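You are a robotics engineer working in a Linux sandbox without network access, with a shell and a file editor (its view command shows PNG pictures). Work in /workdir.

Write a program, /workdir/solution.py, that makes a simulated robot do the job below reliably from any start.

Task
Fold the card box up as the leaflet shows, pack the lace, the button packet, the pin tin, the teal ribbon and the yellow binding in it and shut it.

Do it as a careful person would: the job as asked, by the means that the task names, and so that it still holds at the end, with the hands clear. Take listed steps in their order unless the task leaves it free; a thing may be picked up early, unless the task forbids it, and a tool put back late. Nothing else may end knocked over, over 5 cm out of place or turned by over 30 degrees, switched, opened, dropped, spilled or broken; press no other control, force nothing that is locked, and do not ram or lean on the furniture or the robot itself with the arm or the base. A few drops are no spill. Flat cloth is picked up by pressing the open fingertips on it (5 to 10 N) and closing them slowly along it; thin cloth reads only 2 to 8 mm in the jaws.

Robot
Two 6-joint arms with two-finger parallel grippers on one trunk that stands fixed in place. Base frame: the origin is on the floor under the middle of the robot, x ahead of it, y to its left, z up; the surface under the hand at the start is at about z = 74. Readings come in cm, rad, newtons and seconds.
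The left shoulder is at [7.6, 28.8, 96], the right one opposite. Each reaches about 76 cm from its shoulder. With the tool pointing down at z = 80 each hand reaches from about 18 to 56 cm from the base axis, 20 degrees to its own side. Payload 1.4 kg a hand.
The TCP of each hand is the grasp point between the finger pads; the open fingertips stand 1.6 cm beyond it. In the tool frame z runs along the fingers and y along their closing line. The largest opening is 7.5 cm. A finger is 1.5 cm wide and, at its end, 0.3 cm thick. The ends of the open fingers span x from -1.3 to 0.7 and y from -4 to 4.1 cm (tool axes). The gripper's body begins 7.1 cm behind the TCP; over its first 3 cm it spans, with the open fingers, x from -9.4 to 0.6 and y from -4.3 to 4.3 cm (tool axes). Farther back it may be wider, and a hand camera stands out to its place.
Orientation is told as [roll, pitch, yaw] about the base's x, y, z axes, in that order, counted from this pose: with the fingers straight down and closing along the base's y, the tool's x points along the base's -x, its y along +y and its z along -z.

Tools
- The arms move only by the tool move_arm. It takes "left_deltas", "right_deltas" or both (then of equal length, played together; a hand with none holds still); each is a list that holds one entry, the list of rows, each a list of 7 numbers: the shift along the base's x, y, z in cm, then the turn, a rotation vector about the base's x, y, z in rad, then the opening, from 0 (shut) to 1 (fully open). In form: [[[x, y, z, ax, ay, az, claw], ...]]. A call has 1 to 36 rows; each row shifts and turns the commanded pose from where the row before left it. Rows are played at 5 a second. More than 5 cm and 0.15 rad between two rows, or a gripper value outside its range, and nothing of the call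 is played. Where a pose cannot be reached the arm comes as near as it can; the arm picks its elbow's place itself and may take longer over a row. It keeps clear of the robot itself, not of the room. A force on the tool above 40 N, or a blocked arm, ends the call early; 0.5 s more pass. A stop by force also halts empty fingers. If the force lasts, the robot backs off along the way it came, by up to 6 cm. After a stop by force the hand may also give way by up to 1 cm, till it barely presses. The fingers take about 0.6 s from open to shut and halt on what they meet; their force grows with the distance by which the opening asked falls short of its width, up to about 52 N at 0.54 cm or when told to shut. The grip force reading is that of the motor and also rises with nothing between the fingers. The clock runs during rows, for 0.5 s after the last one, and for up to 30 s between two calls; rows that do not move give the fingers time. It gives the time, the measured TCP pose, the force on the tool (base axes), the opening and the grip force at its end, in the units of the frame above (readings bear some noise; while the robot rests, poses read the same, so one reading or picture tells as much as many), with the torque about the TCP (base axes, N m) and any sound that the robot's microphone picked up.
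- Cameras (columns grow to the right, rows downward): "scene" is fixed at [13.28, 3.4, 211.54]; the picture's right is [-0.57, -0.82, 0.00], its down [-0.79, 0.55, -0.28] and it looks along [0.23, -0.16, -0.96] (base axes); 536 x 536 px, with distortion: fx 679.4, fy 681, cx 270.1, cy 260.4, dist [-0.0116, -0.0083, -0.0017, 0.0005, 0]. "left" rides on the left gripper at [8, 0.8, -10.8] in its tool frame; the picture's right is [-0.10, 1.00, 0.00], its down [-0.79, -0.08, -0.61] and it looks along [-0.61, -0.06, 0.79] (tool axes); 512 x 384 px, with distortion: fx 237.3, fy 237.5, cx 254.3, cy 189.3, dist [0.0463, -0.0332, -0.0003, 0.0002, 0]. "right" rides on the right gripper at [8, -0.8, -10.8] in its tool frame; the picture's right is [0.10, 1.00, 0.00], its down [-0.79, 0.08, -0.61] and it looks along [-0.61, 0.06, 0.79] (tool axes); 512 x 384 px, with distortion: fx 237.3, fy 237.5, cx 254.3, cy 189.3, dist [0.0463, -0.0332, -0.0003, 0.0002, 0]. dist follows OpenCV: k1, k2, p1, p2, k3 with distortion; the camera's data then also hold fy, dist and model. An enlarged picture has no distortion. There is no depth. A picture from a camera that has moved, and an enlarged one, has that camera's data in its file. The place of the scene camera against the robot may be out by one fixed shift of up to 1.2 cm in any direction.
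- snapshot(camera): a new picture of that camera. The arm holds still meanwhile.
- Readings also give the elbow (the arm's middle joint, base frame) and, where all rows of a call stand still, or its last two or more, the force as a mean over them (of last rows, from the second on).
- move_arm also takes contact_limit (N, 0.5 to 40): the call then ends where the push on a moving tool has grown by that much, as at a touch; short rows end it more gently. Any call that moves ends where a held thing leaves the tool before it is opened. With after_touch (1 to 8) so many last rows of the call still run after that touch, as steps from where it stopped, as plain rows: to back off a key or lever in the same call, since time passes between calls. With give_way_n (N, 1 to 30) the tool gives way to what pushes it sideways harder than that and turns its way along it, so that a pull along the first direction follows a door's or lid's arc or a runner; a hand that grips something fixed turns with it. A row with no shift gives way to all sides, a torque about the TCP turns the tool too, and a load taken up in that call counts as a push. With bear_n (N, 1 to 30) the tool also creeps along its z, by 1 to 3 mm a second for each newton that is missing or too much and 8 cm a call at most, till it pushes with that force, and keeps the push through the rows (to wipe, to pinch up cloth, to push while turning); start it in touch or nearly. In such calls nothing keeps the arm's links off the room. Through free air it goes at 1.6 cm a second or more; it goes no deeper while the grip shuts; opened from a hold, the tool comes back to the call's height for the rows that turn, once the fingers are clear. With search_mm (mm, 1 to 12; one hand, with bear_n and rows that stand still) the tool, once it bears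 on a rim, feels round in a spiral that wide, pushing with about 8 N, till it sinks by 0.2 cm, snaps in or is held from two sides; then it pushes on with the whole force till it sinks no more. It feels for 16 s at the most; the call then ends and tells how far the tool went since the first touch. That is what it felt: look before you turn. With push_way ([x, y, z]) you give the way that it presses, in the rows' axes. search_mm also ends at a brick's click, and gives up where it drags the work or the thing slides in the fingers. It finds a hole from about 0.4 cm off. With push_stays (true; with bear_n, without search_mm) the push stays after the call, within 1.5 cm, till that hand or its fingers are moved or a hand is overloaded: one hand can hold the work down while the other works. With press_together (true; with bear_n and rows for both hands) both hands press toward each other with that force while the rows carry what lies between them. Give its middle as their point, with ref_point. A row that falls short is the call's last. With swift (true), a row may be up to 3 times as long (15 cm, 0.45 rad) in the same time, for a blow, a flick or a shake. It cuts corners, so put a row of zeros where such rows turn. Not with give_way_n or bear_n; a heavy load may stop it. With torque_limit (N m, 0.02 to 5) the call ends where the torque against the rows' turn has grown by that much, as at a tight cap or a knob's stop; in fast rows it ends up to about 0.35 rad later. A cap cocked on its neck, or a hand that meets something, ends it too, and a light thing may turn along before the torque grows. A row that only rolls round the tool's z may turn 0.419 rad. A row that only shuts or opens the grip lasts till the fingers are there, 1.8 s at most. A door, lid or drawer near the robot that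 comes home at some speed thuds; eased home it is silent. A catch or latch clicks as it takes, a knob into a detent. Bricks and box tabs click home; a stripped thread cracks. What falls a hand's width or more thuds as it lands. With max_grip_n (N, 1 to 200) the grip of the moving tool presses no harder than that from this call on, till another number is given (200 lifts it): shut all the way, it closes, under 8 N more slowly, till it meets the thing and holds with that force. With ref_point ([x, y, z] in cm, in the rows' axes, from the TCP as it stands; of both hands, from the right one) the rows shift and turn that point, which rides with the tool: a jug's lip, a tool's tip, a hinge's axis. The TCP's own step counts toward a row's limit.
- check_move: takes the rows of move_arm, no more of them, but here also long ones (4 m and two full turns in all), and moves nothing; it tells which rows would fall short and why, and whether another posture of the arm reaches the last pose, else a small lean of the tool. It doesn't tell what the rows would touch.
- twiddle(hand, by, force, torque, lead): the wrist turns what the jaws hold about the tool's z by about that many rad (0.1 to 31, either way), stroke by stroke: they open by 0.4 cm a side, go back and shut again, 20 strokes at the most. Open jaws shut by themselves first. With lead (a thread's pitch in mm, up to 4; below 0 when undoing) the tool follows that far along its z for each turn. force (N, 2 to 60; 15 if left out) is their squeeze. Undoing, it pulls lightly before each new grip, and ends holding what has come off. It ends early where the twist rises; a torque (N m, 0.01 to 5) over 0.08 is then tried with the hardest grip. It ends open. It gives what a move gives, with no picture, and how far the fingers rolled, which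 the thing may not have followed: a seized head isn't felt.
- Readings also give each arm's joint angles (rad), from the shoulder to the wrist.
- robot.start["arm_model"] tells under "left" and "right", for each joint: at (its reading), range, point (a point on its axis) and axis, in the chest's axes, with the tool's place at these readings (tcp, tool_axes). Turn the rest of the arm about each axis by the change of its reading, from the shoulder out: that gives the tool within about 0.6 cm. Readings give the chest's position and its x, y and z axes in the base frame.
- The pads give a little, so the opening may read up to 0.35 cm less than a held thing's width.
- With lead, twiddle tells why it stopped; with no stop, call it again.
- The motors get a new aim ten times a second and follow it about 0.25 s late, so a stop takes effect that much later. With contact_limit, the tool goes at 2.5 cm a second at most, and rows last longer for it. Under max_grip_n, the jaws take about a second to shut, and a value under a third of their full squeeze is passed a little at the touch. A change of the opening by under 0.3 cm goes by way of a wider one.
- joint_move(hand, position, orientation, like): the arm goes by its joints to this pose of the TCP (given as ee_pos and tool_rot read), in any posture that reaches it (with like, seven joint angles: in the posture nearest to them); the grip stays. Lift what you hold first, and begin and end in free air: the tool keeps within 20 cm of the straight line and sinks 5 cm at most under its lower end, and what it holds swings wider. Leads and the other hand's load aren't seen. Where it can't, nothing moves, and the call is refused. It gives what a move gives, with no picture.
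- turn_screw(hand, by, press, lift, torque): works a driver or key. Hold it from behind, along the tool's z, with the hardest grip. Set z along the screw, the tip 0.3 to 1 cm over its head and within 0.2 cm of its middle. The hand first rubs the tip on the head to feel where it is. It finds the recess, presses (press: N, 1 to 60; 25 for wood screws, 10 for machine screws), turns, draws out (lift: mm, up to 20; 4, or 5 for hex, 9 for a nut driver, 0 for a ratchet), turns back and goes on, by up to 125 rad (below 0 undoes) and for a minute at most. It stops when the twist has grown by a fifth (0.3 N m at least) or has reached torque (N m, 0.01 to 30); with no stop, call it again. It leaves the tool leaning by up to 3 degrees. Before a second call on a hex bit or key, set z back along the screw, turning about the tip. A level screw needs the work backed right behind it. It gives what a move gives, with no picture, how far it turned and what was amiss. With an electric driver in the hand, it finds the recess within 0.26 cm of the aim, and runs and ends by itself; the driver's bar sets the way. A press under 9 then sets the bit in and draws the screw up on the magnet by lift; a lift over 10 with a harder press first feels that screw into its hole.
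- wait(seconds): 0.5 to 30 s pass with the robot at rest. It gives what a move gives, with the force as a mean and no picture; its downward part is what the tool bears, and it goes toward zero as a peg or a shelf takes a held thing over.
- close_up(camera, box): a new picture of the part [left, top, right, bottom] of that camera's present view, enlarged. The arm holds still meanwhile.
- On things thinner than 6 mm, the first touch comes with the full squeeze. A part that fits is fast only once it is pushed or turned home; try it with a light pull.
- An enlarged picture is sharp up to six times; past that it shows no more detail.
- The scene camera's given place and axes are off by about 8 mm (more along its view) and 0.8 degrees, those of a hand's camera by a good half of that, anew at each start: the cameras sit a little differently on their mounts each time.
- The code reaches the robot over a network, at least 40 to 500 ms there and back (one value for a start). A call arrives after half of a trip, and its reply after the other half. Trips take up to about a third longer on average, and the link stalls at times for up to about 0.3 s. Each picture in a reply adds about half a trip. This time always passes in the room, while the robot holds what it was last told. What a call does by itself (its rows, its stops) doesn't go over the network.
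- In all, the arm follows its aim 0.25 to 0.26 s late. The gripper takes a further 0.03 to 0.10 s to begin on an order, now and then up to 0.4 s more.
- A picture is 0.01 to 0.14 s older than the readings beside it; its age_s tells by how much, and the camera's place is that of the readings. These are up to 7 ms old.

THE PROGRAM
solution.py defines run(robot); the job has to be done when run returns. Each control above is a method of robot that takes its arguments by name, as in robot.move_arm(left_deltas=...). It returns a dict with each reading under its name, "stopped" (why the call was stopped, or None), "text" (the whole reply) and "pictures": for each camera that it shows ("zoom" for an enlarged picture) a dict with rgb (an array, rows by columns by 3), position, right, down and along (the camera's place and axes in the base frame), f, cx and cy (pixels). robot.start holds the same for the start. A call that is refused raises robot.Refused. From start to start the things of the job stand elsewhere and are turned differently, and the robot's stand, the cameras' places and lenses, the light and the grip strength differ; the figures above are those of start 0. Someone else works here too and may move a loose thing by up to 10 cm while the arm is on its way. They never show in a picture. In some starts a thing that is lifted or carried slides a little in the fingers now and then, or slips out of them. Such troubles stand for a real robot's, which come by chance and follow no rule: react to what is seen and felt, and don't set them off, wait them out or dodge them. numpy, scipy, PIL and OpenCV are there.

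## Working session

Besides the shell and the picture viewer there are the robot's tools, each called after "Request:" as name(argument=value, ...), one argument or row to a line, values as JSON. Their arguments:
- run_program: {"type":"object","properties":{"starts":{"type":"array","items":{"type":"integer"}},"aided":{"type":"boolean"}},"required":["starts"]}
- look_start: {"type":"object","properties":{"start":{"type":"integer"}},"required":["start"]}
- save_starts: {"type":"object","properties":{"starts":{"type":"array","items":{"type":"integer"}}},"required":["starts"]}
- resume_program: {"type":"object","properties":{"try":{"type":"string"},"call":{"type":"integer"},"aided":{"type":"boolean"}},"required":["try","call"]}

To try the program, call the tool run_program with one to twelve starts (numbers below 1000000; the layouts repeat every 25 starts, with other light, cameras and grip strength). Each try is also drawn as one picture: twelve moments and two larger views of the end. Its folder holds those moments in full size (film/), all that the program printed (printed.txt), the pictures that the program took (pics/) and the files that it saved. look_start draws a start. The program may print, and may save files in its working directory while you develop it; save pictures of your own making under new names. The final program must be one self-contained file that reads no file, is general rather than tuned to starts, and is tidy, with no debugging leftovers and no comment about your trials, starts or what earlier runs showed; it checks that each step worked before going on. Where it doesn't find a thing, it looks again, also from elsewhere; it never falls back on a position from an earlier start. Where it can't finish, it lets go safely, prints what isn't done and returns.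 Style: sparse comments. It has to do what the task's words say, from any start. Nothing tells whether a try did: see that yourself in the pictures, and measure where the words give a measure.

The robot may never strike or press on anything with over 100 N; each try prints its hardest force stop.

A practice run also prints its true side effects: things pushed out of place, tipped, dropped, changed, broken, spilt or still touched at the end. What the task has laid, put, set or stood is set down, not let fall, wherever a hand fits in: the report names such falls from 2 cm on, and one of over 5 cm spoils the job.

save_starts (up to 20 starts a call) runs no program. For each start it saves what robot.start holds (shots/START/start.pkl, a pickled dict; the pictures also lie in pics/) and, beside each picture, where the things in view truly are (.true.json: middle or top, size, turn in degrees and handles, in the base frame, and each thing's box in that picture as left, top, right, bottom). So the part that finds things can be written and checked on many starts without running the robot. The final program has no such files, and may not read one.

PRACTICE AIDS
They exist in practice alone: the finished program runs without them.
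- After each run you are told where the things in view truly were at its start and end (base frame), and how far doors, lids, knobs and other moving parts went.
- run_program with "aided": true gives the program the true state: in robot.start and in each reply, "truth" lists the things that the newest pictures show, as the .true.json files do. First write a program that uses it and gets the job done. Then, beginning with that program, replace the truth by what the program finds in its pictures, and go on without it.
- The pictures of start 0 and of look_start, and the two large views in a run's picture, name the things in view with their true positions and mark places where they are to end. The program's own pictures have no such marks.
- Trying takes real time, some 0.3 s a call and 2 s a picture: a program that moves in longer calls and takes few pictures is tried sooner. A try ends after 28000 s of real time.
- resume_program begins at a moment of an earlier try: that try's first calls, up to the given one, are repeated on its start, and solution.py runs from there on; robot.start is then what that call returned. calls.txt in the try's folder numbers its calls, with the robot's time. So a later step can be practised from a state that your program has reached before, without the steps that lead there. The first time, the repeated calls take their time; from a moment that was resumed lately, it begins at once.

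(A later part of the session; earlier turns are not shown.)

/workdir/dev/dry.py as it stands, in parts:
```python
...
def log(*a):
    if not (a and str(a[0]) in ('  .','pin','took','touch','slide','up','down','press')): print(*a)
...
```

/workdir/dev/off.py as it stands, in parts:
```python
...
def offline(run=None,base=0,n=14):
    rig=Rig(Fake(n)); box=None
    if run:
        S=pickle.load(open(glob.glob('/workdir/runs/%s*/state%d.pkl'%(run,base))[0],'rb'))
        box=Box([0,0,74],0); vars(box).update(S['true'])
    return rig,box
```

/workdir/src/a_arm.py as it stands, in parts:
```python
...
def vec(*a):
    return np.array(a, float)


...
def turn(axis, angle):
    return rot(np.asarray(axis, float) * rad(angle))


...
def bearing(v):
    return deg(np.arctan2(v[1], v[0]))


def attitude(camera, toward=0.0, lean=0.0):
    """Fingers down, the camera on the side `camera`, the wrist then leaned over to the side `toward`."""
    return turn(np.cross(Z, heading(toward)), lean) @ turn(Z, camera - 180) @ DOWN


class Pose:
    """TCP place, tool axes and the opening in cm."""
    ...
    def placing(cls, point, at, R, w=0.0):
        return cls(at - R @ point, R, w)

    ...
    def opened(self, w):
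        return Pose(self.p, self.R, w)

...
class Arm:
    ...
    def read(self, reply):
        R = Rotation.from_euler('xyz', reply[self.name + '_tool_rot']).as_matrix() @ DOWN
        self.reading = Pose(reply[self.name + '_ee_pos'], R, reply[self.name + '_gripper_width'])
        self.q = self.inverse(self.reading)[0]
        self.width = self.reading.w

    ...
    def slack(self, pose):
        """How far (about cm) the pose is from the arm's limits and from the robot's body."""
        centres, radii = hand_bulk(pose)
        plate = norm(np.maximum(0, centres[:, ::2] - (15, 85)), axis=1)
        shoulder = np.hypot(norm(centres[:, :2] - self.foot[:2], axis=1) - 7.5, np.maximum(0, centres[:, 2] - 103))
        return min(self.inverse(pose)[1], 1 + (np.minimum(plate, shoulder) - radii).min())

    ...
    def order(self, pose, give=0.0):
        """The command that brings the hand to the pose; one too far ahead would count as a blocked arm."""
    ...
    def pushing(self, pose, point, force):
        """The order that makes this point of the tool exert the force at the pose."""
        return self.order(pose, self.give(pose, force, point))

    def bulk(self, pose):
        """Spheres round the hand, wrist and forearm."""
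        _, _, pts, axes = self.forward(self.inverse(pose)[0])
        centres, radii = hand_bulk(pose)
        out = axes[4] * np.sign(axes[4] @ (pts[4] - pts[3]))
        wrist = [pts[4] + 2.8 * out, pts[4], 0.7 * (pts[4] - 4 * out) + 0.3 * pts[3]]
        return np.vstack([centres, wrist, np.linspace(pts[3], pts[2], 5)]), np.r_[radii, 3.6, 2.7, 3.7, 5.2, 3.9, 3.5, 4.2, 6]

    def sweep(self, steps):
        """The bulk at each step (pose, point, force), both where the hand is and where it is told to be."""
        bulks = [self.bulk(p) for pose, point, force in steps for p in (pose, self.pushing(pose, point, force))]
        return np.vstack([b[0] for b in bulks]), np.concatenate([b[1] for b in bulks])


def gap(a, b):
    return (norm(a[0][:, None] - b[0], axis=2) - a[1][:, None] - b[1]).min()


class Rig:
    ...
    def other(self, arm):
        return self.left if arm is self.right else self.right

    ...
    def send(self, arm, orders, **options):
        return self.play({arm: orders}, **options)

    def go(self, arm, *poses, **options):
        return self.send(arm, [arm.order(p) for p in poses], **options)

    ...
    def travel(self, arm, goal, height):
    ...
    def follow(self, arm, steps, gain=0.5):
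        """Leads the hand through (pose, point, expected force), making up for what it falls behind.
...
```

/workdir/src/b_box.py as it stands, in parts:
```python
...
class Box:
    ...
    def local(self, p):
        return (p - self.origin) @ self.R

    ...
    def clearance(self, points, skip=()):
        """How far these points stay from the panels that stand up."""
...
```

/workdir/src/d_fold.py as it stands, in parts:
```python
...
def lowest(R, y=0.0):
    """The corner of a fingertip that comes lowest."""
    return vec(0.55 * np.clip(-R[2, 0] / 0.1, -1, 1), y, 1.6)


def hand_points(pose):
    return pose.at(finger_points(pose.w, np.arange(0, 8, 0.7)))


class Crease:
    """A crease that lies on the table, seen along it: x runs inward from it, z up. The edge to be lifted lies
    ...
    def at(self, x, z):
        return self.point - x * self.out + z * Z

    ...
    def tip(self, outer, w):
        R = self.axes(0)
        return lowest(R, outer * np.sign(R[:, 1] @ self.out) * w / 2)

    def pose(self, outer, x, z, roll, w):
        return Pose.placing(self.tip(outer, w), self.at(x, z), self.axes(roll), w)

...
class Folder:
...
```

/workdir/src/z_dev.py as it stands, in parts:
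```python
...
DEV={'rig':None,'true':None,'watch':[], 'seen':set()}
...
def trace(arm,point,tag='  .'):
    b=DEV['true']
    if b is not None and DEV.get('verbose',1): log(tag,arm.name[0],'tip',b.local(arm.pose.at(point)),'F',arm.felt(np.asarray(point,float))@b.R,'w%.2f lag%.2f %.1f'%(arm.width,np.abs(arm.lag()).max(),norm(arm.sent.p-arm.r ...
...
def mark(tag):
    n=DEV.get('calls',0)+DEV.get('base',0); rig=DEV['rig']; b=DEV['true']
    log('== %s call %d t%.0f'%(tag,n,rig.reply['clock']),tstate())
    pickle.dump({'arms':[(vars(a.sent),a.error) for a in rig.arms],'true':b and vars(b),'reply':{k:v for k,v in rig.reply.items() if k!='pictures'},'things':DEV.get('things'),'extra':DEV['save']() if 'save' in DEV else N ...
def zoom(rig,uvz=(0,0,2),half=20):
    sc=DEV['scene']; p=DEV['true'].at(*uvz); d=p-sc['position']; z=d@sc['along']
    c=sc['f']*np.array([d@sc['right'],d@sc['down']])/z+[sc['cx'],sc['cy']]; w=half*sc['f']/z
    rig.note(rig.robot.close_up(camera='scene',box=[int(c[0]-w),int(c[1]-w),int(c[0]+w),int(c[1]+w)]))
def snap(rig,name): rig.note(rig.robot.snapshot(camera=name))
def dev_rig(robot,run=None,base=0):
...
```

```bash
cd /workdir && cat src/z_dev.py dev/r1.py dev/g7.py dev/dry.py dev/off.py dev/mk.sh dev/logs.sh dev/sheet.py
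```

```text
np.set_printoptions(precision=2, suppress=True, linewidth=220)
def log(*a):
    with open('log.txt', 'a') as f:
        print(*a, file=f)
TRUE={'left side':'near wall','right side':'far wall','left front ear':'near front ear','right front ear':'far front ear','left back ear':'near back ear','right back ear':'far back ear','front wall':'front','wall top':'top','inner wall':'inner','back wall':'back','lid':'lid','left lid wing':'near wing','right lid wing':'far wing','lid flap':'flap'}
ABBR={'near wall':'nW','far wall':'fW','near front ear':'nF','far front ear':'fF','near back ear':'nB','far back ear':'fB','front':'F','top':'T','inner':'I','back':'B','lid':'L','near wing':'nw','far wing':'fw','flap':'fl'}
DEV={'rig':None,'true':None,'watch':[], 'seen':set()}
def truth_in(r):
    b=DEV['true']; DEV['seen']=set()
    for t in r.get('truth',[]):
        if t['name']=='card box':
            if b is None: b=DEV['true']=Box([0,0,74],0)
            b.origin=vec(t['centre'][0],t['centre'][1],74); b.yaw=t['yaw']; DEV['tilt']=(t.get('tilt'),t['centre'][2])
    T={t['name']:t for t in r.get('truth',[])}
    for k,v in TRUE.items():
        if 'card box '+k in T and b is not None:
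            b.angle[v]=T['card box '+k]['now']; DEV['seen'].add(v)
    DEV.setdefault('things',{}).update({k:v for k,v in T.items() if not k.startswith('card')})
def tstate(names=None):
    b=DEV['true']
    if b is None: return ''
    return '(%.1f %.1f %.0f%s) '%(*b.origin[:2],b.yaw,' tilt%s'%(DEV['tilt'],) if DEV['tilt'][0] else '')+' '.join('%s%.0f%s'%(ABBR[n],b.angle[n],'' if n in DEV['seen'] else '?') for n in ABBR if (n in names if names else abs(b.angle[n])>1))
def trace(arm,point,tag='  .'):
    b=DEV['true']
    if b is not None and DEV.get('verbose',1): log(tag,arm.name[0],'tip',b.local(arm.pose.at(point)),'F',arm.felt(np.asarray(point,float))@b.R,'w%.2f lag%.2f %.1f'%(arm.width,np.abs(arm.lag()).max(),norm(arm.sent.p-arm.reading.p)),tstate(DEV['watch']))
_note=Rig.note
def note2(self,reply):
    truth_in(reply); DEV['calls']=DEV.get('calls',0)+1
    notes=[l for l in reply['text'].split('\n') if not l.startswith(('clock','left_','right_','chest')) and 'allow a turn' not in l and 'stops so far' not in l and 'picture' not in l and l not in ('taken','')]
    if notes: log('NOTE',[n[:170] for n in notes])
    return _note(self,reply)
Rig.note=note2
import pickle,glob
def mark(tag):
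    n=DEV.get('calls',0)+DEV.get('base',0); rig=DEV['rig']; b=DEV['true']
    log('== %s call %d t%.0f'%(tag,n,rig.reply['clock']),tstate())
    pickle.dump({'arms':[(vars(a.sent),a.error) for a in rig.arms],'true':b and vars(b),'reply':{k:v for k,v in rig.reply.items() if k!='pictures'},'things':DEV.get('things'),'extra':DEV['save']() if 'save' in DEV else None},open('state%d.pkl'%n,'wb'))
def zoom(rig,uvz=(0,0,2),half=20):
    sc=DEV['scene']; p=DEV['true'].at(*uvz); d=p-sc['position']; z=d@sc['along']
    c=sc['f']*np.array([d@sc['right'],d@sc['down']])/z+[sc['cx'],sc['cy']]; w=half*sc['f']/z
    rig.note(rig.robot.close_up(camera='scene',box=[int(c[0]-w),int(c[1]-w),int(c[0]+w),int(c[1]+w)]))
def snap(rig,name): rig.note(rig.robot.snapshot(camera=name))
def dev_rig(robot,run=None,base=0):
    if run:
        S=DEV['loaded']=pickle.load(open(glob.glob('/workdir/runs/%s*/state%d.pkl'%(run,base))[0],'rb'))
        for k,v in S['reply'].items(): robot.start.setdefault(k,v)
    rig=DEV['rig']=Rig(robot); DEV['base']=base
    if run:
        for a,(s,e) in zip(rig.arms,S['arms']): a.sent=Pose(**s); a.error=e
        if S['true']: DEV['true']=Box([0,0,74],0); vars(DEV['true']).update(S['true']); DEV['tilt']=(0,0)
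        DEV['things']=S['things']
    r=rig.note(robot.snapshot(camera='scene')); DEV['scene']=r['pictures']['scene']
    return rig

def park(rig,arm): rig.park(arm)
def parks(rig):
    for a in sorted(rig.arms,key=lambda a:a.sign*a.pose.p[1]): park(rig,a)
def look(rig,tag): parks(rig); snap(rig,'scene'); mark(tag)
EDGE={0:27.5,1:27,2:27,3:23,4:26,5:22,6:33,7:22,8:31,9:27,10:32,11:22,12:28,13:23.5,14:22,15:28.5,16:22.5,17:17,18:22,19:32}
def which(box):
    import json
    best=None
    for s in range(20):
        t=[t for t in json.load(open('/workdir/shots/%d/pics/000_scene.true.json'%s))['things'] if t['name']=='card box']
        if t and norm(vec(*t[0]['centre'][:2])-box.origin[:2])<.3: return s

CAL={14:([-.74,-1.25,2.37,-2.38,-.73,5.46],[.36,.49,-.69,.87,1.64,.42])}
def calibrated(rig,s=14):
    for a,e in zip(rig.arms,CAL[s]): a.error=rad(e)
def expect(angles):
    if DEV.get('dry'): DEV['true'].angle.update(angles)
def run(robot):
  try:
    rig=dev_rig(robot,'060',257); box=DEV['true']; fo=Folder(rig,box); fo.table_edge=22
    DEV['watch']=['front','top','inner','near wall','far wall','near front ear','far front ear']
    arm=rig.right; rig.left.holding=True
    c=Crease(box,'front',1.0,1,10,10,38)
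    def S(x,z,w=6,roll=-8,fx=0,fz=0): return (c.pose(-1, x, z, roll, w), c.tip(-1, w), fz * Z - fx * c.out)
    rig.travel(arm,S(-8.6,5.2,4,-25)[0],74+9); snap(rig,arm.name)
    rig.go(arm,S(-5.5,6.3,4,-25)[0],S(-2.5,7.6,4,-18)[0],S(-.3,8,5,-10)[0]); trace(arm,c.tip(-1,5))
    rig.follow(arm,[S(1.6,8,6,-8,6,-1.5),S(3,7.4,6,-8,5,-4),S(4,6.2,6,-8,3,-6),S(4.0,4.8,6,-8,1,-7),S(3.7,3.3,6,-4,0,-7)]); snap(rig,arm.name); mark('level')
    rig.follow(arm,[S(3.2,2.0,5.2,-2,0,-6),S(2.9,1.0,4.5,0,-2,-4),S(2.8,.3,4.2,0,-4,-2)]); snap(rig,arm.name); mark('down')
    rig.let_up(rig.left,7)
    rig.go(arm,c.pose(0,.35,.9,0,0),hold=3,max_grip_n=200); trace(arm,c.tip(0,0),'squeeze')
    rig.send(arm,[arm.sent.opened(1.0)],hold=3); trace(arm,c.tip(0,0),'1.0'); snap(rig,arm.name)
    rig.send(arm,[arm.sent.shifted(-1.5*Z)],step=.4); trace(arm,vec(0,0,1.6),'down'); mark('eased')
    left=rig.left; best=None
    for u in (-7,-6,-5,5,6,7):
      for m,(pose,pt,f) in [(0,(Pose.placing(lowest(R),box.at(u,-7.7,5.1),R),lowest(R),-20*Z)) for R in [attitude(c_,t_,l_) for c_ in range(0,360,30) for t_ in range(0,360,45) for l_ in (15,30)]]:
        if left.slack(pose)>1:
            g=min(3,gap(left.sweep([(pose,pt,f)]),arm.bulk(arm.pose)))+pose.R[2,2]*-5
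            if best is None or g>best[0]: best=g,pose
    log(best[0],box.local(best[1].p),best[1].R[:,2]); arm.holding=True
    fo.pin(left,best[1],20); mark('pressed'); snap(rig,arm.name); rig.let_up(left,5)
    rig.send(arm,[arm.sent.opened(2.0)],snap=True,hold=2); trace(arm,Z,'open'); snap(rig,arm.name); mark('opened')
  except Trouble as e: log(e)
def run(robot):
  try:
    rig=dev_rig(robot,'057',165); box=DEV['true']; fo=Folder(rig,box); fo.table_edge=22
    for name in ('far back ear','near back ear','near front ear','far front ear'):
        DEV['watch']=[name,PANELS[name][0]]
        fo.fold_ear(name); expect({name:85}); mark(name)
    DEV['watch']=['front','top','inner','near wall','far wall','near front ear','far front ear']
    fo.loosen('front',[(u,-10) for u in (-2,0,2)],('near wall','far wall'),36,0); expect({'front':8}); mark('front loose')
    if box.angle['front']<4: return
    arm,plan,hold=fo.plan_fold('front',10,38,(-1.5,1.5),[box.at(u,v,.3) for u in (-2,0,2) for v in (3,5,7)],lambda c:[c.arc(0),c.arc(60)]+fo.roll_steps(c)[::3])
    c=Crease(box,'front',*plan)
    fo.set_up(arm,c.arc(0)[0],hold,brace=2*c.out)
    fo.bend(arm,c,5,95); expect({'front':43}); mark('raised')
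    for w in ('near wall','far wall'): fo.stand_wall(arm,w,-4.5)
    snap(rig,arm.name); zoom(rig); mark('stood')
  except Trouble as e: log(e)
import glob,pickle,time,sys,os
src=open('/workdir/solution.py').read(); os.makedirs('/tmp/dry',exist_ok=True); os.chdir('/tmp/dry')
exec(src)
def log(*a):
    if not (a and str(a[0]) in ('  .','pin','took','touch','slide','up','down','press')): print(*a)
DEV['dry']=True
class Fake:
    class Refused(Exception): pass
    def __init__(s,n=14):
        s.start=pickle.load(open('/workdir/shots/%d/start.pkl'%n,'rb')); s.clock=0; s.calls=0
    def reply(s):
        r={'stopped':None,'text':'','clock':s.clock,'pictures':s.start['pictures']}; s.calls+=1
        for a in DEV['rig'].arms:
            r[a.name+'_ee_pos']=a.sent.p; r[a.name+'_tool_rot']=Rotation.from_matrix(a.sent.R@DOWN.T).as_euler('xyz'); r[a.name+'_gripper_width']=a.sent.w
        return r
    def move_arm(s,**k):
        rows=[v[0] for n,v in k.items() if n.endswith('deltas')]; s.clock+=len(rows[0])*.2+.8
        for r in sum(rows,[]): assert norm(r[:3])<=5 and norm(r[3:6])<=.15,r
        return s.reply()
    def snapshot(s,**k): return s.reply()
    def close_up(s,**k): return s.reply()
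    def wait(s,**k): return s.reply()
t=time.time(); f=Fake(); run(f); print('cpu %.0f sim %.0f calls %d'%(time.time()-t,f.clock,f.calls))
import glob,pickle,time
for f in sorted(glob.glob('/workdir/src/*.py')): exec(open(f).read())
def log(*a): print(*a)
class Fake:
    def __init__(s,n=14): s.start=pickle.load(open('/workdir/shots/%d/start.pkl'%n,'rb'))
def offline(run=None,base=0,n=14):
    rig=Rig(Fake(n)); box=None
    if run:
        S=pickle.load(open(glob.glob('/workdir/runs/%s*/state%d.pkl'%(run,base))[0],'rb'))
        box=Box([0,0,74],0); vars(box).update(S['true'])
    return rig,box
#!/bin/bash
cd /workdir; cat src/[a-y]_*.py src/z_dev.py "$@" > solution.py; python3 -m py_compile solution.py
#!/bin/bash
cd /workdir; for d in $(ls -d runs/* | sort -V | tail -$1); do echo "#### $d"; cat $d/log.txt | grep -v "times; it has" | cut -c1-${W:-170}; grep -v '^$' $d/printed.txt | tail -${T:-3}; done
import sys,glob,cv2,numpy as np,os
run=sorted(glob.glob('/workdir/runs/*'))[-1] if len(sys.argv)<2 or sys.argv[1]=='-' else glob.glob('/workdir/runs/%s*'%sys.argv[1])[0]
pat=sys.argv[2] if len(sys.argv)>2 else 'zoom'
cols=int(sys.argv[3]) if len(sys.argv)>3 else 4
sz=int(sys.argv[4]) if len(sys.argv)>4 else 400
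f=[p for p in sorted(glob.glob(run+'/pics/*.png')) if any(k in os.path.basename(p) for k in pat.split(',')) and not os.path.basename(p).startswith('000')]
if len(sys.argv)>5: f=eval('f[%s]'%sys.argv[5])
ims=[]
for p in f:
    im=cv2.imread(p); k=sz/max(im.shape[:2]); im=cv2.resize(im,None,fx=k,fy=k,interpolation=cv2.INTER_AREA)
    o=np.zeros((sz,sz,3),np.uint8); o[:im.shape[0],:im.shape[1]]=im[:sz,:sz]
    cv2.putText(o,os.path.basename(p)[:-4],(3,14),0,.5,(0,255,255),1); ims.append(o)
while len(ims)%cols: ims.append(np.zeros((sz,sz,3),np.uint8))
cv2.imwrite('/tmp/a.png',np.vstack([np.hstack(ims[i:i+cols]) for i in range(0,len(ims),cols)]))
print(run,len(f))
```

```bash
cd /workdir && W=220 dev/logs.sh 3; ls runs | tail -14; ls start0/pics; cat start0/pics/000_scene.true.json 2>/dev/null | head -80
```

```text
#### runs/061_start14
  . r tip [-0.99 -8.92  7.89] F [-0.18  0.78  0.7 ] w4.97 lag0.02 0.5 (39.1 -7.5 2) nW89? fW84 nF89 fF89 F85 T4 I3
  . r tip [-1.03 -6.3   8.16] F [ 0.07  5.51 -1.24] w5.93 lag0.08 2.4 (39.1 -7.5 2 tilt(2, 74.5)) nW89? fW84 nF101 fF96 F91 T22 I12
  . r tip [-1.04 -5.86  7.04] F [-0.32  5.59 -2.2 ] w5.93 lag0.08 2.3 (39.1 -7.5 2) nW89? fW84 nF103 fF97 F91 T38 I12
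  . r tip [-1.07 -5.23  5.87] F [-0.42  4.94 -4.22] w5.97 lag0.06 1.9 (39.1 -7.5 2) nW89? fW84 nF103 fF99 F91 T63 I12
  . r tip [-1.1  -5.09  4.94] F [-0.05  4.05 -7.97] w5.95 lag0.03 1.8 (39.1 -7.5 2) nW89? fW87 nF98 fF99 F91 T77 I16
== level call 266 t554 (39.1 -7.5 2) nW89? fW87 nF98 fF99 nB85 fB80 F91 T77 I15 nw1? fw1?
  . r tip [-1.08 -5.11  3.51] F [-0.05  1.73 -7.64] w5.43 lag0.03 1.9 (39.1 -7.5 2) nW89? fW90 nF93 fF93 F91 T98 I21
  . r tip [-1.06 -4.7   2.63] F [ 0.19  0.24 -6.44] w4.24 lag0.03 1.7 (39.1 -7.5 2) nW89? fW90 nF92 fF92 F91 T98 I30
  . r tip [-1.02 -5.41  2.2 ] F [ 0.36 -0.3  -4.96] w3.33 lag0.03 1.3 (39.1 -7.5 2) nW89? fW90 nF91 fF91 F90 T98 I40
== down call 270 t558 (39.1 -7.5 2) nW89? fW90 nF91 fF90 nB85 fB80 F90 T98 I42 nw1? fw1?
NOTE ['stopped in row 3 (right hand): the held thing left the tool; the commanded pose is now the measured one']
squeeze r tip [-0.95 -6.46  2.35] F [0. 0. 0.] w2.02 lag0.00 0.0 (39.1 -7.1 2) nW89? fW90 nF90 fF90 F89 T97 I61
squeeze r tip [-0.99 -6.92  2.37] F [ 0.42 -0.61 -2.22] w1.77 lag0.02 0.7 (39.3 -7.0 2) nW89? fW90 nF90 fF90 F89 T93 I68
squeeze r tip [-1.01 -7.22  2.45] F [ 0.36 -1.26 -2.28] w1.46 lag0.03 1.1 (39.6 -6.7 1 tilt(1, 74.2)) nW89? fW89 nF90 fF90 F89 T80 I87
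squeeze r tip [-1.02 -7.87  2.38] F [ 0.14 -1.99 -1.51] w1.24 lag0.04 1.4 (39.7 -6.7 1) nW89? fW89 nF90 fF90 F89 T75 I95
down r tip [-0.47 -7.95  2.32] F [  1.95  -0.61 -10.39] w1.16 lag0.04 2.2 (39.7 -6.7 1) nW89? fW89 nF90 fF90 F89 T72 I101
== rolled call 279 t568 (39.7 -6.7 1) nW89? fW89 nF90 fF90 nB85 fB80 F89 T71 I103 nw1? fw1?
#### runs/062_start14
  . r tip [-0.94 -8.95  7.88] F [-0.25  0.83  0.75] w4.97 lag0.02 0.5 (39.1 -7.5 2) nW89? fW84 nF89 fF89 F85 T4 I3
  . r tip [-1.03 -6.3   8.16] F [ 0.06  5.51 -1.24] w5.93 lag0.08 2.4 (39.1 -7.5 2 tilt(2, 74.5)) nW89? fW84 nF101 fF96 F91 T22 I12
  . r tip [-1.05 -5.88  7.05] F [-0.3   5.67 -2.3 ] w5.98 lag0.09 2.4 (39.1 -7.5 2) nW89? fW84 nF103 fF97 F91 T38 I12
  . r tip [-1.09 -5.21  5.9 ] F [-0.37  5.   -4.42] w5.98 lag0.06 1.9 (39.1 -7.5 2) nW87 fW84 nF104 fF99 F91 T63 I12
  . r tip [-1.09 -5.09  5.21] F [ 0.28  4.9  -9.19] w5.95 lag0.04 2.0 (39.1 -7.5 2) nW87 fW86 nF101 fF99 F91 T71 I17
  . r tip [-1.1  -4.67  3.35] F [-0.07  2.97 -7.4 ] w5.99 lag0.03 1.7 (39.1 -7.5 2) nW89 fW89 nF93 fF93 F91 T91 I30
== level call 267 t554 (39.1 -7.5 2) nW90 fW90 nF90 fF90 nB85 fB80 F90 T92 I28 nw1? fw1?
  . r tip [-1.09 -4.64  1.87] F [-0.16 -0.91 -4.02] w5.21 lag0.04 1.7 (39.1 -7.5 2) nW90 fW90 nF90 fF90 F90 T97 I37
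  . r tip [-1.21 -5.43  1.16] F [ 0.22 -2.07 -3.61] w4.53 lag0.05 1.9 (39.1 -7.5 2) nW90 fW90 nF90 fF90 F90 T98 I50
  . r tip [-1.17 -6.03  0.75] F [ 0.51 -2.63 -4.25] w4.26 lag0.06 2.1 (39.1 -7.5 2) nW90 fW90 nF90 fF90 F90 T97 I60
== down call 271 t558 (39.1 -7.5 2) nW90 fW90 nF90 fF90 nB85 fB80 F90 T97 I60 nw1? fw1?
squeeze r tip [-1.44 -7.92  0.5 ] F [ 0.12 -0.16  0.14] w0.86 lag0.01 0.1 (40.0 -7.4 -2 tilt(1, 74.3)) nW88 fW88 nF90 fF90 F90 T71 I109
up r tip [-0.92 -7.91  1.11] F [-0.15 -0.25  3.04] w0.86 lag0.02 0.6 (39.8 -7.6 -2 tilt(1, 74.6)) nW88 fW88 nF90 fF90 F90 T71 I109
down r tip [-1.01 -7.89  0.45] F [ 1.58  1.08 -8.95] w0.86 lag0.05 1.3 (40.2 -7.5 -2) nW88 fW88 nF90 fF90 F90 T71 I109
== rolled call 279 t570 (39.9 -9.3 -2 tilt(5, 78.8)) nW88 fW88? nF89 fF89 nB85 fB74 F85 T60 I75 B-1 nw1? fw1?
top r tip [-1.25 -6.75  7.67] F [-2.78  8.11 -5.3 ] w1.21 lag0.24 8.6 (38.1 -11.4 68 tilt(21, 79.1)) nW89 fW88 nF90 fF90 F90 T69 I111
press r tip [-1.3  -7.06  5.9 ] F [-1.66  5.84 -8.51] w0.98 lag0.18 8.4 (38.4 -11.4 68 tilt(17, 78.0)) nW89 fW88 nF90 fF90 F91 T69 I111
top r tip [-0.73 -8.07  3.6 ] F [ 3.36 -0.2  -0.49] w0.83 lag0.06 2.3 (49.1 -3.5 -19 tilt(12, 77.1)) nW88 fW88 nF90 fF90 F90 T70 I110
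press r tip [-1.08 -8.2   0.47] F [-0.2  -1.14 -9.41] w0.85 lag0.05 3.4 (49.5 -3.5 -17 tilt(2, 74.4)) nW88 fW88 nF90 fF90 F90 T71 I109
== pressed call 294 t596 (49.3 -3.9 -18 tilt(3, 76.0)) nW88 fW88 nF90 fF90 nB97 fB63 F90 T70 I110 nw1? fw1?
#### runs/063_start14
  . r tip [-1.   -8.94  7.84] F [-0.21  0.74  0.95] w4.97 lag0.01 0.5 (39.1 -7.5 2) nW89? fW84 nF89 fF89 F85 T4 I3
  . r tip [-1.05 -6.3   8.19] F [ 0.12  5.56 -1.41] w5.95 lag0.08 2.4 (39.1 -7.5 2 tilt(2, 74.5)) nW89? fW84 nF101 fF96 F91 T22 I12
  . r tip [-1.1  -5.95  7.07] F [-0.18  5.86 -2.66] w5.95 lag0.09 2.4 (39.1 -7.5 2) nW89? fW84 nF103 fF97 F91 T37 I12
  . r tip [-1.12 -5.23  5.87] F [-0.3   5.08 -4.5 ] w5.97 lag0.07 1.9 (39.1 -7.5 2) nW87 fW84 nF104 fF99 F91 T63 I12
  . r tip [-1.14 -5.13  5.19] F [ 0.35  5.06 -9.34] w5.95 lag0.05 2.0 (39.1 -7.5 2) nW87 fW86 nF102 fF99 F91 T68 I20
  . r tip [-1.1  -4.59  3.65] F [ 0.34  3.45 -9.3 ] w6.00 lag0.03 1.9 (39.1 -7.5 2) nW88 fW88 nF94 fF94 F91 T76 I42
== level call 267 t554 (39.1 -7.5 2) nW88 fW88 nF94 fF94 nB85 fB80 F91 T81 I40 nw1? fw1?
  . r tip [-1.16 -4.68  1.74] F [-0.19 -1.05 -3.3 ] w5.21 lag0.03 1.6 (39.1 -7.5 2) nW90 fW90 nF90 fF90 F88 T96 I41
  . r tip [-1.21 -5.44  1.23] F [ 0.25 -2.   -3.72] w4.53 lag0.05 1.8 (39.1 -7.5 2) nW90 fW90 nF90 fF90 F88 T97 I51
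  . r tip [-1.15 -6.07  0.74] F [ 0.48 -2.54 -4.11] w4.26 lag0.05 2.1 (39.1 -7.5 2) nW90 fW90 nF90 fF90 F89 T97 I61
== down call 271 t558 (39.1 -7.5 2) nW90 fW90 nF90 fF90 nB85 fB80 F89 T97 I61 nw1? fw1?
squeeze r tip [-1.48 -7.84  0.76] F [0.11 0.2  1.31] w0.85 lag0.01 0.5 (39.8 -7.8 -2 tilt(1, 74.4)) nW88 fW88 nF90 fF90 F90 T70 I110
1.0 r tip [-1.47 -7.91  0.76] F [0.11 0.15 1.33] w0.89 lag0.01 0.5 (39.8 -7.7 -2) nW88 fW88 nF90 fF90 F90 T71 I109
down r tip [-0.93 -7.82  0.77] F [ 1.59  1.09 -8.05] w1.03 lag0.05 1.2 (39.9 -7.7 -2) nW88 fW88 nF90 fF90 F90 T70 I109
== eased call 276 t566 (39.9 -7.7 -2) nW88 fW88 nF90 fF90 nB85 fB74 F90 T70 I109 nw1? fw1?
4.502491600595901 [-7.29 -7.32  6.72] [-0.   -0.5  -0.87]
NOTE ['left hand out of reach, approached as far as the arm can: row 14 (row 14: the arm would meet the other arm; short by 0.9 cm and 0.105 rad)']
NOTE ['left hand out of reach, approached as far as the arm can: row 2 (row 2: the arm would meet the other arm; short by 0.9 cm and 0.122 rad)']
NOTE ['left hand out of reach, approached as far as the arm can: row 2 (row 2: the arm would meet the other arm; short by 1.1 cm and 0.122 rad)']
the left hand cannot get where it is needed
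053_start0
053_start14
053_start6
053_start9
054_start14
055_start14
056_start14
057_start14
058_start14
059_start14
060_start14
061_start14
062_start14
063_start14
000_left.json
000_left.png
000_right.json
000_right.png
000_scene.json
000_scene.png
```

View /workdir/start0/pics/000_scene.png

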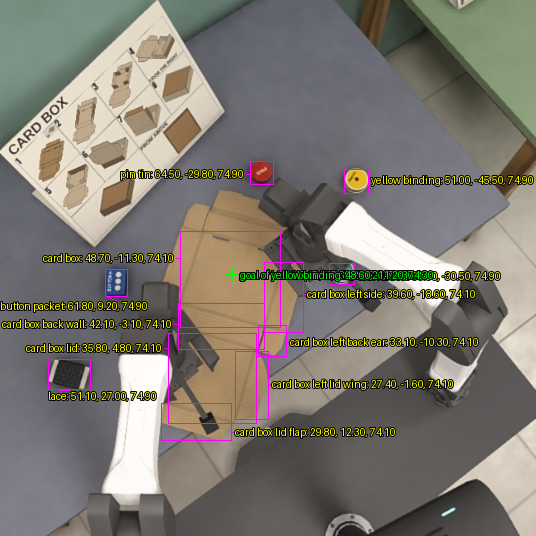

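```bash
cd /workdir && cat > /tmp/p.py <<'E'
exec(open('/workdir/dev/off.py').read())
rig,box=offline('060',257); fo=Folder(rig,box)
res=[]
for holder in rig.arms:
  presser=rig.other(holder)
  for along,camera,lean in itertools.product((-6,-3,0,3,6),(-1,1),(-20,-10,0,10,20)):
    c=Crease(box,'front',along,camera,lean,10,38); g=c.pose(0,.35,.9,0,1)
    if holder.slack(g)<1.5 or box.clearance(hand_points(g),['front','top','inner','near front ear','far front ear'])<.8: continue
    hb=holder.bulk(g); u0=box.local(g.at(Z*1.6))[0]
    for u in (-7,-4,4,7):
      if abs(u-u0)<6: continue
      spot=box.at(u,-7.7,5.1); home=bearing(presser.foot-spot); best=(-9,)
      for cam,(tw,ln) in itertools.product((-70,-35,0,35,70),[(0,0),*itertools.product((-90,-45,0,45,90),(14,28))]):
        R=attitude(home+cam,home+tw,ln); p=Pose.placing(lowest(R),spot,R)
        if presser.slack(p)>1:
            r=gap(presser.sweep([(p,lowest(R),-24*Z)]),hb)
            if r-ln/14>best[0]: best=(r-ln/14,r,cam,tw,ln,presser.slack(p))
      res.append((best,holder.name,along,round(u0,1),camera,lean,u))
for r in sorted(res,key=lambda r:-r[0][0])[:30]: print(np.round(r[0],1),r[1:])
E
time python3 /tmp/p.py
```

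```text
[  0.3   0.3 -70.    0.    0.    8. ] ('left', 6, np.float64(-5.5), 1, 20, 7)
[ 0.   2.  35.  90.  28.   7.7] ('left', 6, np.float64(-5.5), 1, 20, 4)
[ -0.6   1.4 -70.   45.   28.    6.4] ('right', -3, np.float64(3.0), 1, 0, -7)
[ -1.5   0.5 -70.   45.   28.    6.4] ('right', 0, np.float64(-0.5), 1, -10, -7)
[ -1.5  -0.5 -70.   45.   14.    2.9] ('right', -3, np.float64(3.5), 1, 10, -7)
[ -1.7  -0.7 -70.   45.   14.    2.9] ('right', -3, np.float64(3.5), 1, 20, -7)
[ -2.2  -1.2 -70.    0.   14.    3.2] ('right', -3, np.float64(3.5), 1, 10, -4)
[ -2.3  -1.3 -70.    0.   14.    4.7] ('right', 0, np.float64(0.5), 1, 10, -7)
[-2.5 -0.5 70.   0.  28.   4.9] ('right', 6, np.float64(-5.5), 1, 10, 4)
[-2.5 -0.5 70.   0.  28.   3.1] ('right', 3, np.float64(-2.5), 1, 10, 7)
[ -2.6  -0.6 -35.   45.   28.    2.7] ('right', -3, np.float64(3.5), 1, 20, -4)
[-2.8 -0.8 70.   0.  28.   4.9] ('right', 3, np.float64(-2.5), 1, 20, 4)
[ -2.8  -0.8 -35.   45.   28.    4.1] ('right', 0, np.float64(0.5), 1, 20, -7)
[-2.8 -0.8 70.   0.  28.   3.1] ('right', 0, np.float64(0.5), 1, 20, 7)
[ -2.8  -1.8 -35.    0.   14.    2.4] ('right', 0, np.float64(0.0), 1, 0, -7)
[-2.8 -0.8 70.   0.  28.   4.9] ('right', 6, np.float64(-5.5), 1, 20, 4)
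[ -3.   -2.  -70.   45.   14.    1.4] ('right', -3, np.float64(3.0), 1, 0, -4)
[-3.  -1.  70.   0.  28.   3.1] ('right', 6, np.float64(-5.5), 1, 10, 7)
[-3.1 -1.1 70.   0.  28.   3.1] ('right', 3, np.float64(-2.5), 1, 20, 7)
[-3.5 -1.5 70.   0.  28.   3.1] ('right', 6, np.float64(-6.0), 1, 0, 7)
[-3.5 -1.5 70.   0.  28.   3.1] ('right', 6, np.float64(-5.5), 1, 20, 7)
[-3.9 -1.9 70.   0.  28.   4.9] ('right', 3, np.float64(-2.5), 1, 10, 4)
[-3.9 -1.9 70.   0.  28.   3.1] ('right', 0, np.float64(0.5), 1, 10, 7)
[ -4.7  -2.7 -70.    0.   28.    4.9] ('right', 3, np.float64(-3.5), 1, -20, 4)
[-4.9 -2.9 70.   0.  28.   3.1] ('right', 0, np.float64(0.0), 1, 0, 7)
[-5.  -3.  70.   0.  28.   3.1] ('right', 3, np.float64(-3.0), 1, 0, 7)
[-5.1 -3.1 70.   0.  28.   4.9] ('right', 6, np.float64(-6.0), 1, 0, 4)
[-5.1 -3.1 70.   0.  28.   4.9] ('right', 3, np.float64(-3.0), 1, 0, 4)
[ -5.6  -3.6 -70.    0.   28.    4.9] ('right', 6, np.float64(-6.5), 1, -20, 4)
[ -5.7  -3.7 -70.    0.   28.    3.1] ('right', 0, np.float64(-0.5), 1, -10, 7)
real	0m1.433s
user	0m1.155s
sys	0m0.169s
```

```bash
cd /workdir && cat > dev/r2.py <<'E'
def run(robot):
  try:
    rig=dev_rig(robot,'060',257); box=DEV['true']; fo=Folder(rig,box); fo.table_edge=22
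    DEV['watch']=['front','top','inner','near wall','far wall','near front ear','far front ear']
    arm=rig.right; rig.left.holding=True
    c=Crease(box,'front',5.0,1,0,10,38)
    def S(x,z,w=6,roll=-8,fx=0,fz=0): return (c.pose(-1, x, z, roll, w), c.tip(-1, w), fz * Z - fx * c.out)
    rig.travel(arm,S(-8.6,5.2,4,-25)[0],74+9)
    rig.go(arm,S(-5.5,6.3,4,-25)[0],S(-2.5,7.6,4,-18)[0],S(-.3,8,5,-10)[0]); trace(arm,c.tip(-1,5))
    rig.follow(arm,[S(1.6,8,6,-8,6,-1.5),S(3,7.4,6,-8,5,-4),S(4,6.2,6,-8,3,-6),S(4.0,4.8,6,-8,1,-7),S(3.7,3.3,6,-4,0,-7)]); mark('level')
    rig.follow(arm,[S(3.2,2.0,5.2,-2,0,-6),S(2.9,1.0,4.5,0,-2,-4),S(2.8,.5,4.2,0,-4,-2)]); mark('down')
    g=c.pose(0,.35,1.0,0,0)
    rig.go(arm,g,hold=4,max_grip_n=12); trace(arm,c.tip(0,0),'squeeze'); mark('squeezed'); snap(rig,'left'); zoom(rig)
    pt=vec(0,0,1.6); body=vec(-6,0,-7.1); tip=g.at(pt)
    for lean in (10,18,24,28,32,36,40):
        R=turn(box.R@Y,lean)@g.R; p=Pose.placing(pt,tip,R,0)
        log('slack %.1f room %.1f'%(arm.slack(p),gap(arm.bulk(p),rig.left.bulk(rig.left.pose))),box.local(p.at(body)))
        rig.send(arm,[arm.order(p)],step=1,swing=.06); trace(arm,pt,'lean %d'%lean); log('   body',box.local(arm.pose.at(body)),'axis',arm.pose.R[:,2]@box.R)
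        if lean in (24,40): snap(rig,'left'); zoom(rig)
    mark('leaned')
    p=arm.pose.opened(0)
    for f in (8,14,20,26):
        rig.send(arm,[arm.pushing(p,body,-f*Z)],step=.8,swing=.05); trace(arm,body,'push %d'%f)
    snap(rig,'left'); zoom(rig); mark('pushed')
  except Trouble as e: log(e)
E
dev/mk.sh dev/r2.py && python3 dev/dry.py
```

```text
== level call 261 t8 (39.1 -7.5 2) nW89? fW86? nF86? fF83? nB85? fB80? F44? T1? I1? nw1? fw1?
== down call 264 t12 (39.1 -7.5 2) nW89? fW86? nF86? fF83? nB85? fB80? F44? T1? I1? nw1? fw1?
squeeze r tip [-4.99 -7.8   1.13] F [ 0. -0.  0.] w0.00 lag0.00 0.0 (39.1 -7.5 2) nW89? fW86? nF86? fF83? F44? T1? I1?
== squeezed call 265 t14 (39.1 -7.5 2) nW89? fW86? nF86? fF83? nB85? fB80? F44? T1? I1? nw1? fw1?
slack 13.4 room 9.4 [ 2.42 -7.8   8.68]
lean 10 r tip [-5.   -7.8   1.13] F [ 0.  0. -0.] w0.00 lag0.00 0.0 (39.1 -7.5 2) nW89? fW86? nF86? fF83? F44? T1? I1?
   body [ 2.42 -7.8   8.66] axis [-0.17 -0.   -0.98]
slack 10.4 room 9.3 [ 3.39 -7.8   7.57]
lean 18 r tip [-5.   -7.8   1.13] F [-0.  0.  0.] w0.00 lag0.00 0.0 (39.1 -7.5 2) nW89? fW86? nF86? fF83? F44? T1? I1?
   body [ 3.4  -7.8   7.55] axis [-0.31 -0.   -0.95]
slack 7.5 room 9.4 [ 4.02 -7.8   6.66]
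lean 24 r tip [-5.   -7.8   1.13] F [0. 0. 0.] w0.00 lag0.00 0.0 (39.1 -7.5 2) nW89? fW86? nF86? fF83? F44? T1? I1?
   body [ 4.02 -7.8   6.64] axis [-0.41 -0.   -0.91]
slack 5.5 room 9.7 [ 4.38 -7.8   6.01]
lean 28 r tip [-5.   -7.8   1.13] F [0. 0. 0.] w0.00 lag0.00 0.0 (39.1 -7.5 2) nW89? fW86? nF86? fF83? F44? T1? I1?
   body [ 4.38 -7.8   6.  ] axis [-0.47 -0.   -0.88]
slack 3.5 room 9.9 [ 4.7  -7.8   5.35]
lean 32 r tip [-5.   -7.81  1.13] F [ 0. -0.  0.] w0.00 lag0.00 0.0 (39.1 -7.5 2) nW89? fW86? nF86? fF83? F44? T1? I1?
   body [ 4.7  -7.8   5.33] axis [-0.53 -0.   -0.85]
slack 1.3 room 10.0 [ 4.97 -7.8   4.66]
lean 36 r tip [-5.   -7.81  1.14] F [-0.  0. -0.] w0.00 lag0.00 0.0 (39.1 -7.5 2) nW89? fW86? nF86? fF83? F44? T1? I1?
   body [ 4.96 -7.8   4.65] axis [-0.59 -0.   -0.81]
slack -1.0 room 10.0 [ 5.19 -7.8   3.96]
lean 40 r tip [-5.01 -7.81  1.14] F [0. 0. 0.] w0.00 lag0.00 0.0 (39.1 -7.5 2) nW89? fW86? nF86? fF83? F44? T1? I1?
   body [ 5.18 -7.8   3.94] axis [-0.64 -0.   -0.77]
== leaned call 278 t23 (39.1 -7.5 2) nW89? fW86? nF86? fF83? nB85? fB80? F44? T1? I1? nw1? fw1?
push 8 r tip [ 5.15 -7.9   1.51] F [-0. -0.  0.] w0.00 lag0.00 0.0 (39.1 -7.5 2) nW89? fW86? nF86? fF83? F44? T1? I1?
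push 14 r tip [ 5.07 -8.   -0.29] F [ 0. -0.  0.] w0.00 lag0.00 0.0 (39.1 -7.5 2) nW89? fW86? nF86? fF83? F44? T1? I1?
push 20 r tip [ 4.94 -8.1  -2.07] F [-0. -0.  0.] w0.00 lag0.00 0.0 (39.1 -7.5 2) nW89? fW86? nF86? fF83? F44? T1? I1?
push 26 r tip [ 4.76 -8.23 -3.82] F [0. 0. 0.] w0.00 lag0.00 0.0 (39.1 -7.5 2) nW89? fW86? nF86? fF83? F44? T1? I1?
== pushed call 284 t29 (39.1 -7.5 2) nW89? fW86? nF86? fF83? nB85? fB80? F44? T1? I1? nw1? fw1?
cpu 0 sim 29 calls 27
```

```bash
cd /workdir && sed -i 's/(10,18,24,28,32,36,40)/(10,18,24,28,31,34)/; s/lean in (24,40)/lean in (24,34)/' dev/r2.py && dev/mk.sh dev/r2.py
```

```text
(no output)
```

Request:
resume_program(
  try="060_start14",
  call=257,
  aided=true,
)

```text
start 14: the program ran to its end; ended at 574 s after 30 calls; force stops 0; side effects: trim box is still touched; trim box front is still touched; trim box inner is still touched; trim box roll is still touched; picture: runs/064_start14/film.png
truly, at the start (base frame, cm): card box middle [40.1, -4.6, 74.1], turned 10.0 degrees; lace middle [35.9, 34.5, 74.9], turned 166.0 degrees; card box inside top [40.1, -4.4, 74.3], turned 10.0 degrees; button packet middle [62.3, 33.9, 74.9], turned -16.0 degrees; pin tin middle [60.5, -25.9, 74.9], turned -12.0 degrees; teal ribbon middle [42.0, -30.7, 74.9], turned 151.0 degrees; yellow binding middle [49.5, -43.3, 74.9], turned 73.0 degrees; card box left back ear middle [26.9, 3.7, 74.1], turned to 0.0 degrees (shut 90.0, open 0.0); card box left lid wing middle [26.0, 14.1, 74.1], turned to 0.0 degrees (shut 90.0, open 0.0); card box back wall middle [38.2, 5.8, 74.1], turned to -0.0 degrees (shut 90.0, open 0.0); card box left side middle [28.7, -6.6, 74.1], turned to 0.0 degrees (shut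 90.0, open 0.0); card box lid middle [36.4, 15.7, 74.1], turned to 0.0 degrees (shut 90.0, open 0.0); card box left front ear middle [30.6, -17.2, 74.1], turned to -0.0 degrees (shut 90.0, open 0.0); card box front wall middle [42.0, -15.0, 74.1], turned to -0.0 degrees (shut 90.0, open 0.0); card box wall top middle [42.5, -17.7, 74.1], turned to -0.0 degrees (shut 90.0, open 0.0); card box lid flap middle [34.7, 25.2, 74.1], turned to 0.0 degrees (shut 90.0, open 0.0)
truly, at the end (base frame, cm): card box middle [40.3, -8.3, 74.1], turned 8.0 degrees; card box inside top [40.3, -8.2, 74.3], turned 8.0 degrees; button packet middle [62.3, 33.9, 74.9], turned -16.0 degrees; pin tin middle [60.5, -25.9, 74.9], turned -12.0 degrees; teal ribbon middle [42.0, -30.5, 74.9], turned 152.0 degrees; yellow binding middle [49.5, -43.3, 74.9], turned 73.0 degrees; card box back wall middle [38.8, 2.1, 74.2], turned to 0.5 degrees (shut 90.0, open 0.0); card box wall top middle [41.4, -16.0, 78.9], turned to 95.8 degrees (shut 90.0, open 0.0); card box right back ear middle [45.5, 0.8, 76.5], turned to 80.2 degrees (shut 90.0, open 0.0); card box inner wall middle [41.2, -14.8, 76.7], turned to 61.3 degrees (shut 90.0, open 0.0); card box front wall middle [41.4, -16.4, 76.6], turned to 90.3 degrees (shut 90.0, open 0.0); card box left back ear middle [32.7, -1.3, 76.5], turned to 85.0 degrees (shut 90.0, open 0.0); card box left side middle [31.2, -9.6, 76.6], turned to 89.9 degrees (shut 90.0, open 0.0); card box right side middle [49.3, -7.0, 76.6], turned to 89.9 degrees (shut 90.0, open 0.0); card box lid middle [37.3, 12.1, 74.2], turned to -0.6 degrees (shut 90.0, open 0.0); card box right lid wing middle [47.7, 13.9, 74.2], turned to 1.4 degrees (shut 90.0, open 0.0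)
truly, parts that move: card box left back ear turns from 90 (shut) to 0 (open) degrees: 0 at the start, 0 to 85 on the way, 85 at the end; card box left lid wing turns from 90 (shut) to 0 (open) degrees: 0 at the start, 0 to 0 on the way, 0 at the end; card box back wall turns from 90 (shut) to 0 (open) degrees: -0 at the start, -0 to 2.6 on the way, 0.5 at the end; card box left side turns from 90 (shut) to 0 (open) degrees: 0 at the start, 0 to 90 on the way, 89.9 at the end; card box lid turns from 90 (shut) to 0 (open) degrees: 0 at the start, -0.6 to 0 on the way, -0.6 at the end; card box left front ear turns from 90 (shut) to 0 (open) degrees: -0 at the start, -0 to 105.7 on the way, 89.8 at the end; card box front wall turns from 90 (shut) to 0 (open) degrees: -0 at the start, -0 to 91.2 on the way, 90.3 at the end; card box wall top turns from 90 (shut) to 0 (open) degrees: -0 at the start, -0 to 97.5 on the way, 95.8 at the end
```

```bash
cd /workdir && W=220 dev/logs.sh 1; python3 dev/sheet.py - left,zoom 3 520
```

```text
#### runs/064_start14
  . r tip [-5.14 -8.98  7.84] F [0.05 0.91 0.93] w4.97 lag0.02 0.6 (39.1 -7.5 2) nW87 fW84 nF89 fF89 F85 T4 I3
  . r tip [-5.12 -6.34  8.14] F [ 0.23  5.53 -1.19] w5.95 lag0.08 2.3 (39.1 -7.5 2 tilt(2, 74.5)) nW87 fW84 nF101 fF96 F91 T22 I12
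  . r tip [-5.17 -6.06  7.06] F [ 0.08  6.18 -2.52] w5.95 lag0.09 2.5 (39.1 -7.5 2) nW87 fW84 nF104 fF98 F91 T36 I12
  . r tip [-5.17 -5.3   5.89] F [-0.06  5.55 -4.48] w5.97 lag0.07 2.0 (39.1 -7.5 2) nW87 fW84 nF106 fF99 F91 T62 I12
  . r tip [-5.19 -5.22  5.19] F [-0.    5.6  -9.22] w5.98 lag0.07 1.8 (39.1 -7.5 2) nW87 fW85 nF104 fF99 F91 T64 I26
  . r tip [-5.18 -5.23  4.7 ] F [  0.12   7.04 -16.43] w5.95 lag0.10 2.7 (39.1 -7.5 2) nW87 fW85 nF104 fF98 F91 T60 I43
== level call 265 t554 (39.1 -7.5 2) nW87 fW85 nF104 fF98 nB85 fB80 F91 T60 I43 nw1? fw1?
  . r tip [-5.19 -4.79  1.84] F [ 0.23 -0.7  -4.01] w5.16 lag0.03 1.1 (39.1 -7.5 2) nW90 fW90 nF90 fF90 F88 T97 I41
  . r tip [-5.16 -5.45  1.3 ] F [ 0.27 -1.75 -4.32] w4.49 lag0.05 1.5 (39.1 -7.5 2) nW90 fW90 nF90 fF90 F88 T97 I51
  . r tip [-5.2  -6.08  0.97] F [ 0.18 -2.31 -4.51] w4.22 lag0.06 1.7 (39.1 -7.5 2) nW90 fW90 nF90 fF90 F89 T98 I60
== down call 268 t558 (39.1 -7.5 2) nW90 fW90 nF90 fF90 nB85 fB80 F89 T98 I60 nw1? fw1?
squeeze r tip [-5.13 -7.4   1.26] F [ 0.32 -0.77 -0.65] w2.29 lag0.02 0.4 (39.1 -7.5 2) nW90 fW90 nF90 fF90 F89 T96 I63
== squeezed call 269 t560 (39.1 -7.5 2) nW90 fW90 nF90 fF90 nB85 fB80 F89 T96 I63 nw1? fw1?
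slack 13.4 room 6.3 [ 2.42 -7.8   8.68]
lean 10 r tip [-5.27 -7.45  1.37] F [ 0.36 -0.71 -0.95] w2.27 lag0.02 0.5 (39.1 -7.5 2) nW90 fW90 nF90 fF90 F89 T96 I64
   body [ 2.22 -7.6   8.83] axis [-0.18  0.01 -0.98]
slack 10.3 room 6.4 [ 3.39 -7.8   7.57]
lean 18 r tip [-5.35 -7.46  1.48] F [ 0.37 -0.71 -1.1 ] w2.24 lag0.02 0.6 (39.1 -7.5 2) nW90 fW90 nF90 fF90 F89 T96 I64
   body [ 3.08 -7.61  7.86] axis [-0.31  0.01 -0.95]
slack 7.5 room 6.8 [ 4.02 -7.8   6.66]
lean 24 r tip [-5.36 -7.48  1.59] F [ 0.26 -0.66 -1.29] w2.24 lag0.02 0.6 (39.1 -7.5 2) nW90 fW90 nF90 fF90 F89 T96 I64
   body [ 3.71 -7.64  7.01] axis [-0.42  0.02 -0.91]
slack 5.5 room 7.0 [ 4.38 -7.8   6.01]
lean 28 r tip [-5.46 -7.36  1.68] F [-2.18  1.53 -2.99] w2.27 lag0.04 1.0 (39.8 -8.1 6) nW90 fW90 nF90 fF90 F89 T95 I64
   body [ 3.7  -7.48  6.96] axis [-0.43 -0.   -0.9 ]
slack 3.6 room 6.3 [ 3.45 -7.18  5.52]
lean 31 r tip [-5.55 -7.14  2.09] F [-3.7   2.06 -4.92] w2.30 lag0.05 1.6 (40.1 -8.3 8 tilt(2, 74.4)) nW90 fW90 nF90 fF90 F89 T95 I65
   body [ 3.77 -7.18  7.08] axis [-0.46 -0.03 -0.89]
slack 1.9 room 5.9 [ 3.15 -6.93  5.03]
lean 34 r tip [-5.72 -7.25  2.75] F [-5.09  2.26 -6.97] w2.23 lag0.06 2.1 (40.3 -8.3 8) nW90 fW90 nF90 fF90 F90 T95 I59
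   body [ 3.89 -7.14  7.14] axis [-0.51 -0.05 -0.86]
== leaned call 281 t568 (40.3 -8.3 8) nW90 fW90 nF90 fF90 nB85 fB80 F90 T95 I59 nw1? fw1?
push 8 r tip [ 3.95 -7.22  7.17] F [-0.08  0.3  -8.16] w2.04 lag0.06 2.3 (40.3 -8.3 8) nW90 fW90 nF90 fF90 F90 T96 I61
push 14 r tip [ 3.97 -7.15  7.01] F [ -0.07   0.15 -13.64] w2.04 lag0.09 3.8 (40.3 -8.3 8) nW90 fW90 nF90 fF90 F90 T96 I61
push 20 r tip [ 4.01 -7.21  6.93] F [ -0.06   0.38 -19.38] w2.04 lag0.13 5.5 (40.3 -8.3 8) nW90 fW90 nF90 fF90 F90 T96 I61
push 26 r tip [ 4.   -7.2   6.81] F [  0.01   0.39 -24.98] w2.04 lag0.18 7.1 (40.3 -8.3 8) nW90 fW90 nF90 fF90 F90 T96 I61
== pushed call 287 t573 (40.3 -8.3 8) nW90 fW90 nF90 fF90 nB85 fB80 F90 T96 I61 nw1? fw1?
/workdir/runs/064_start14 9
```

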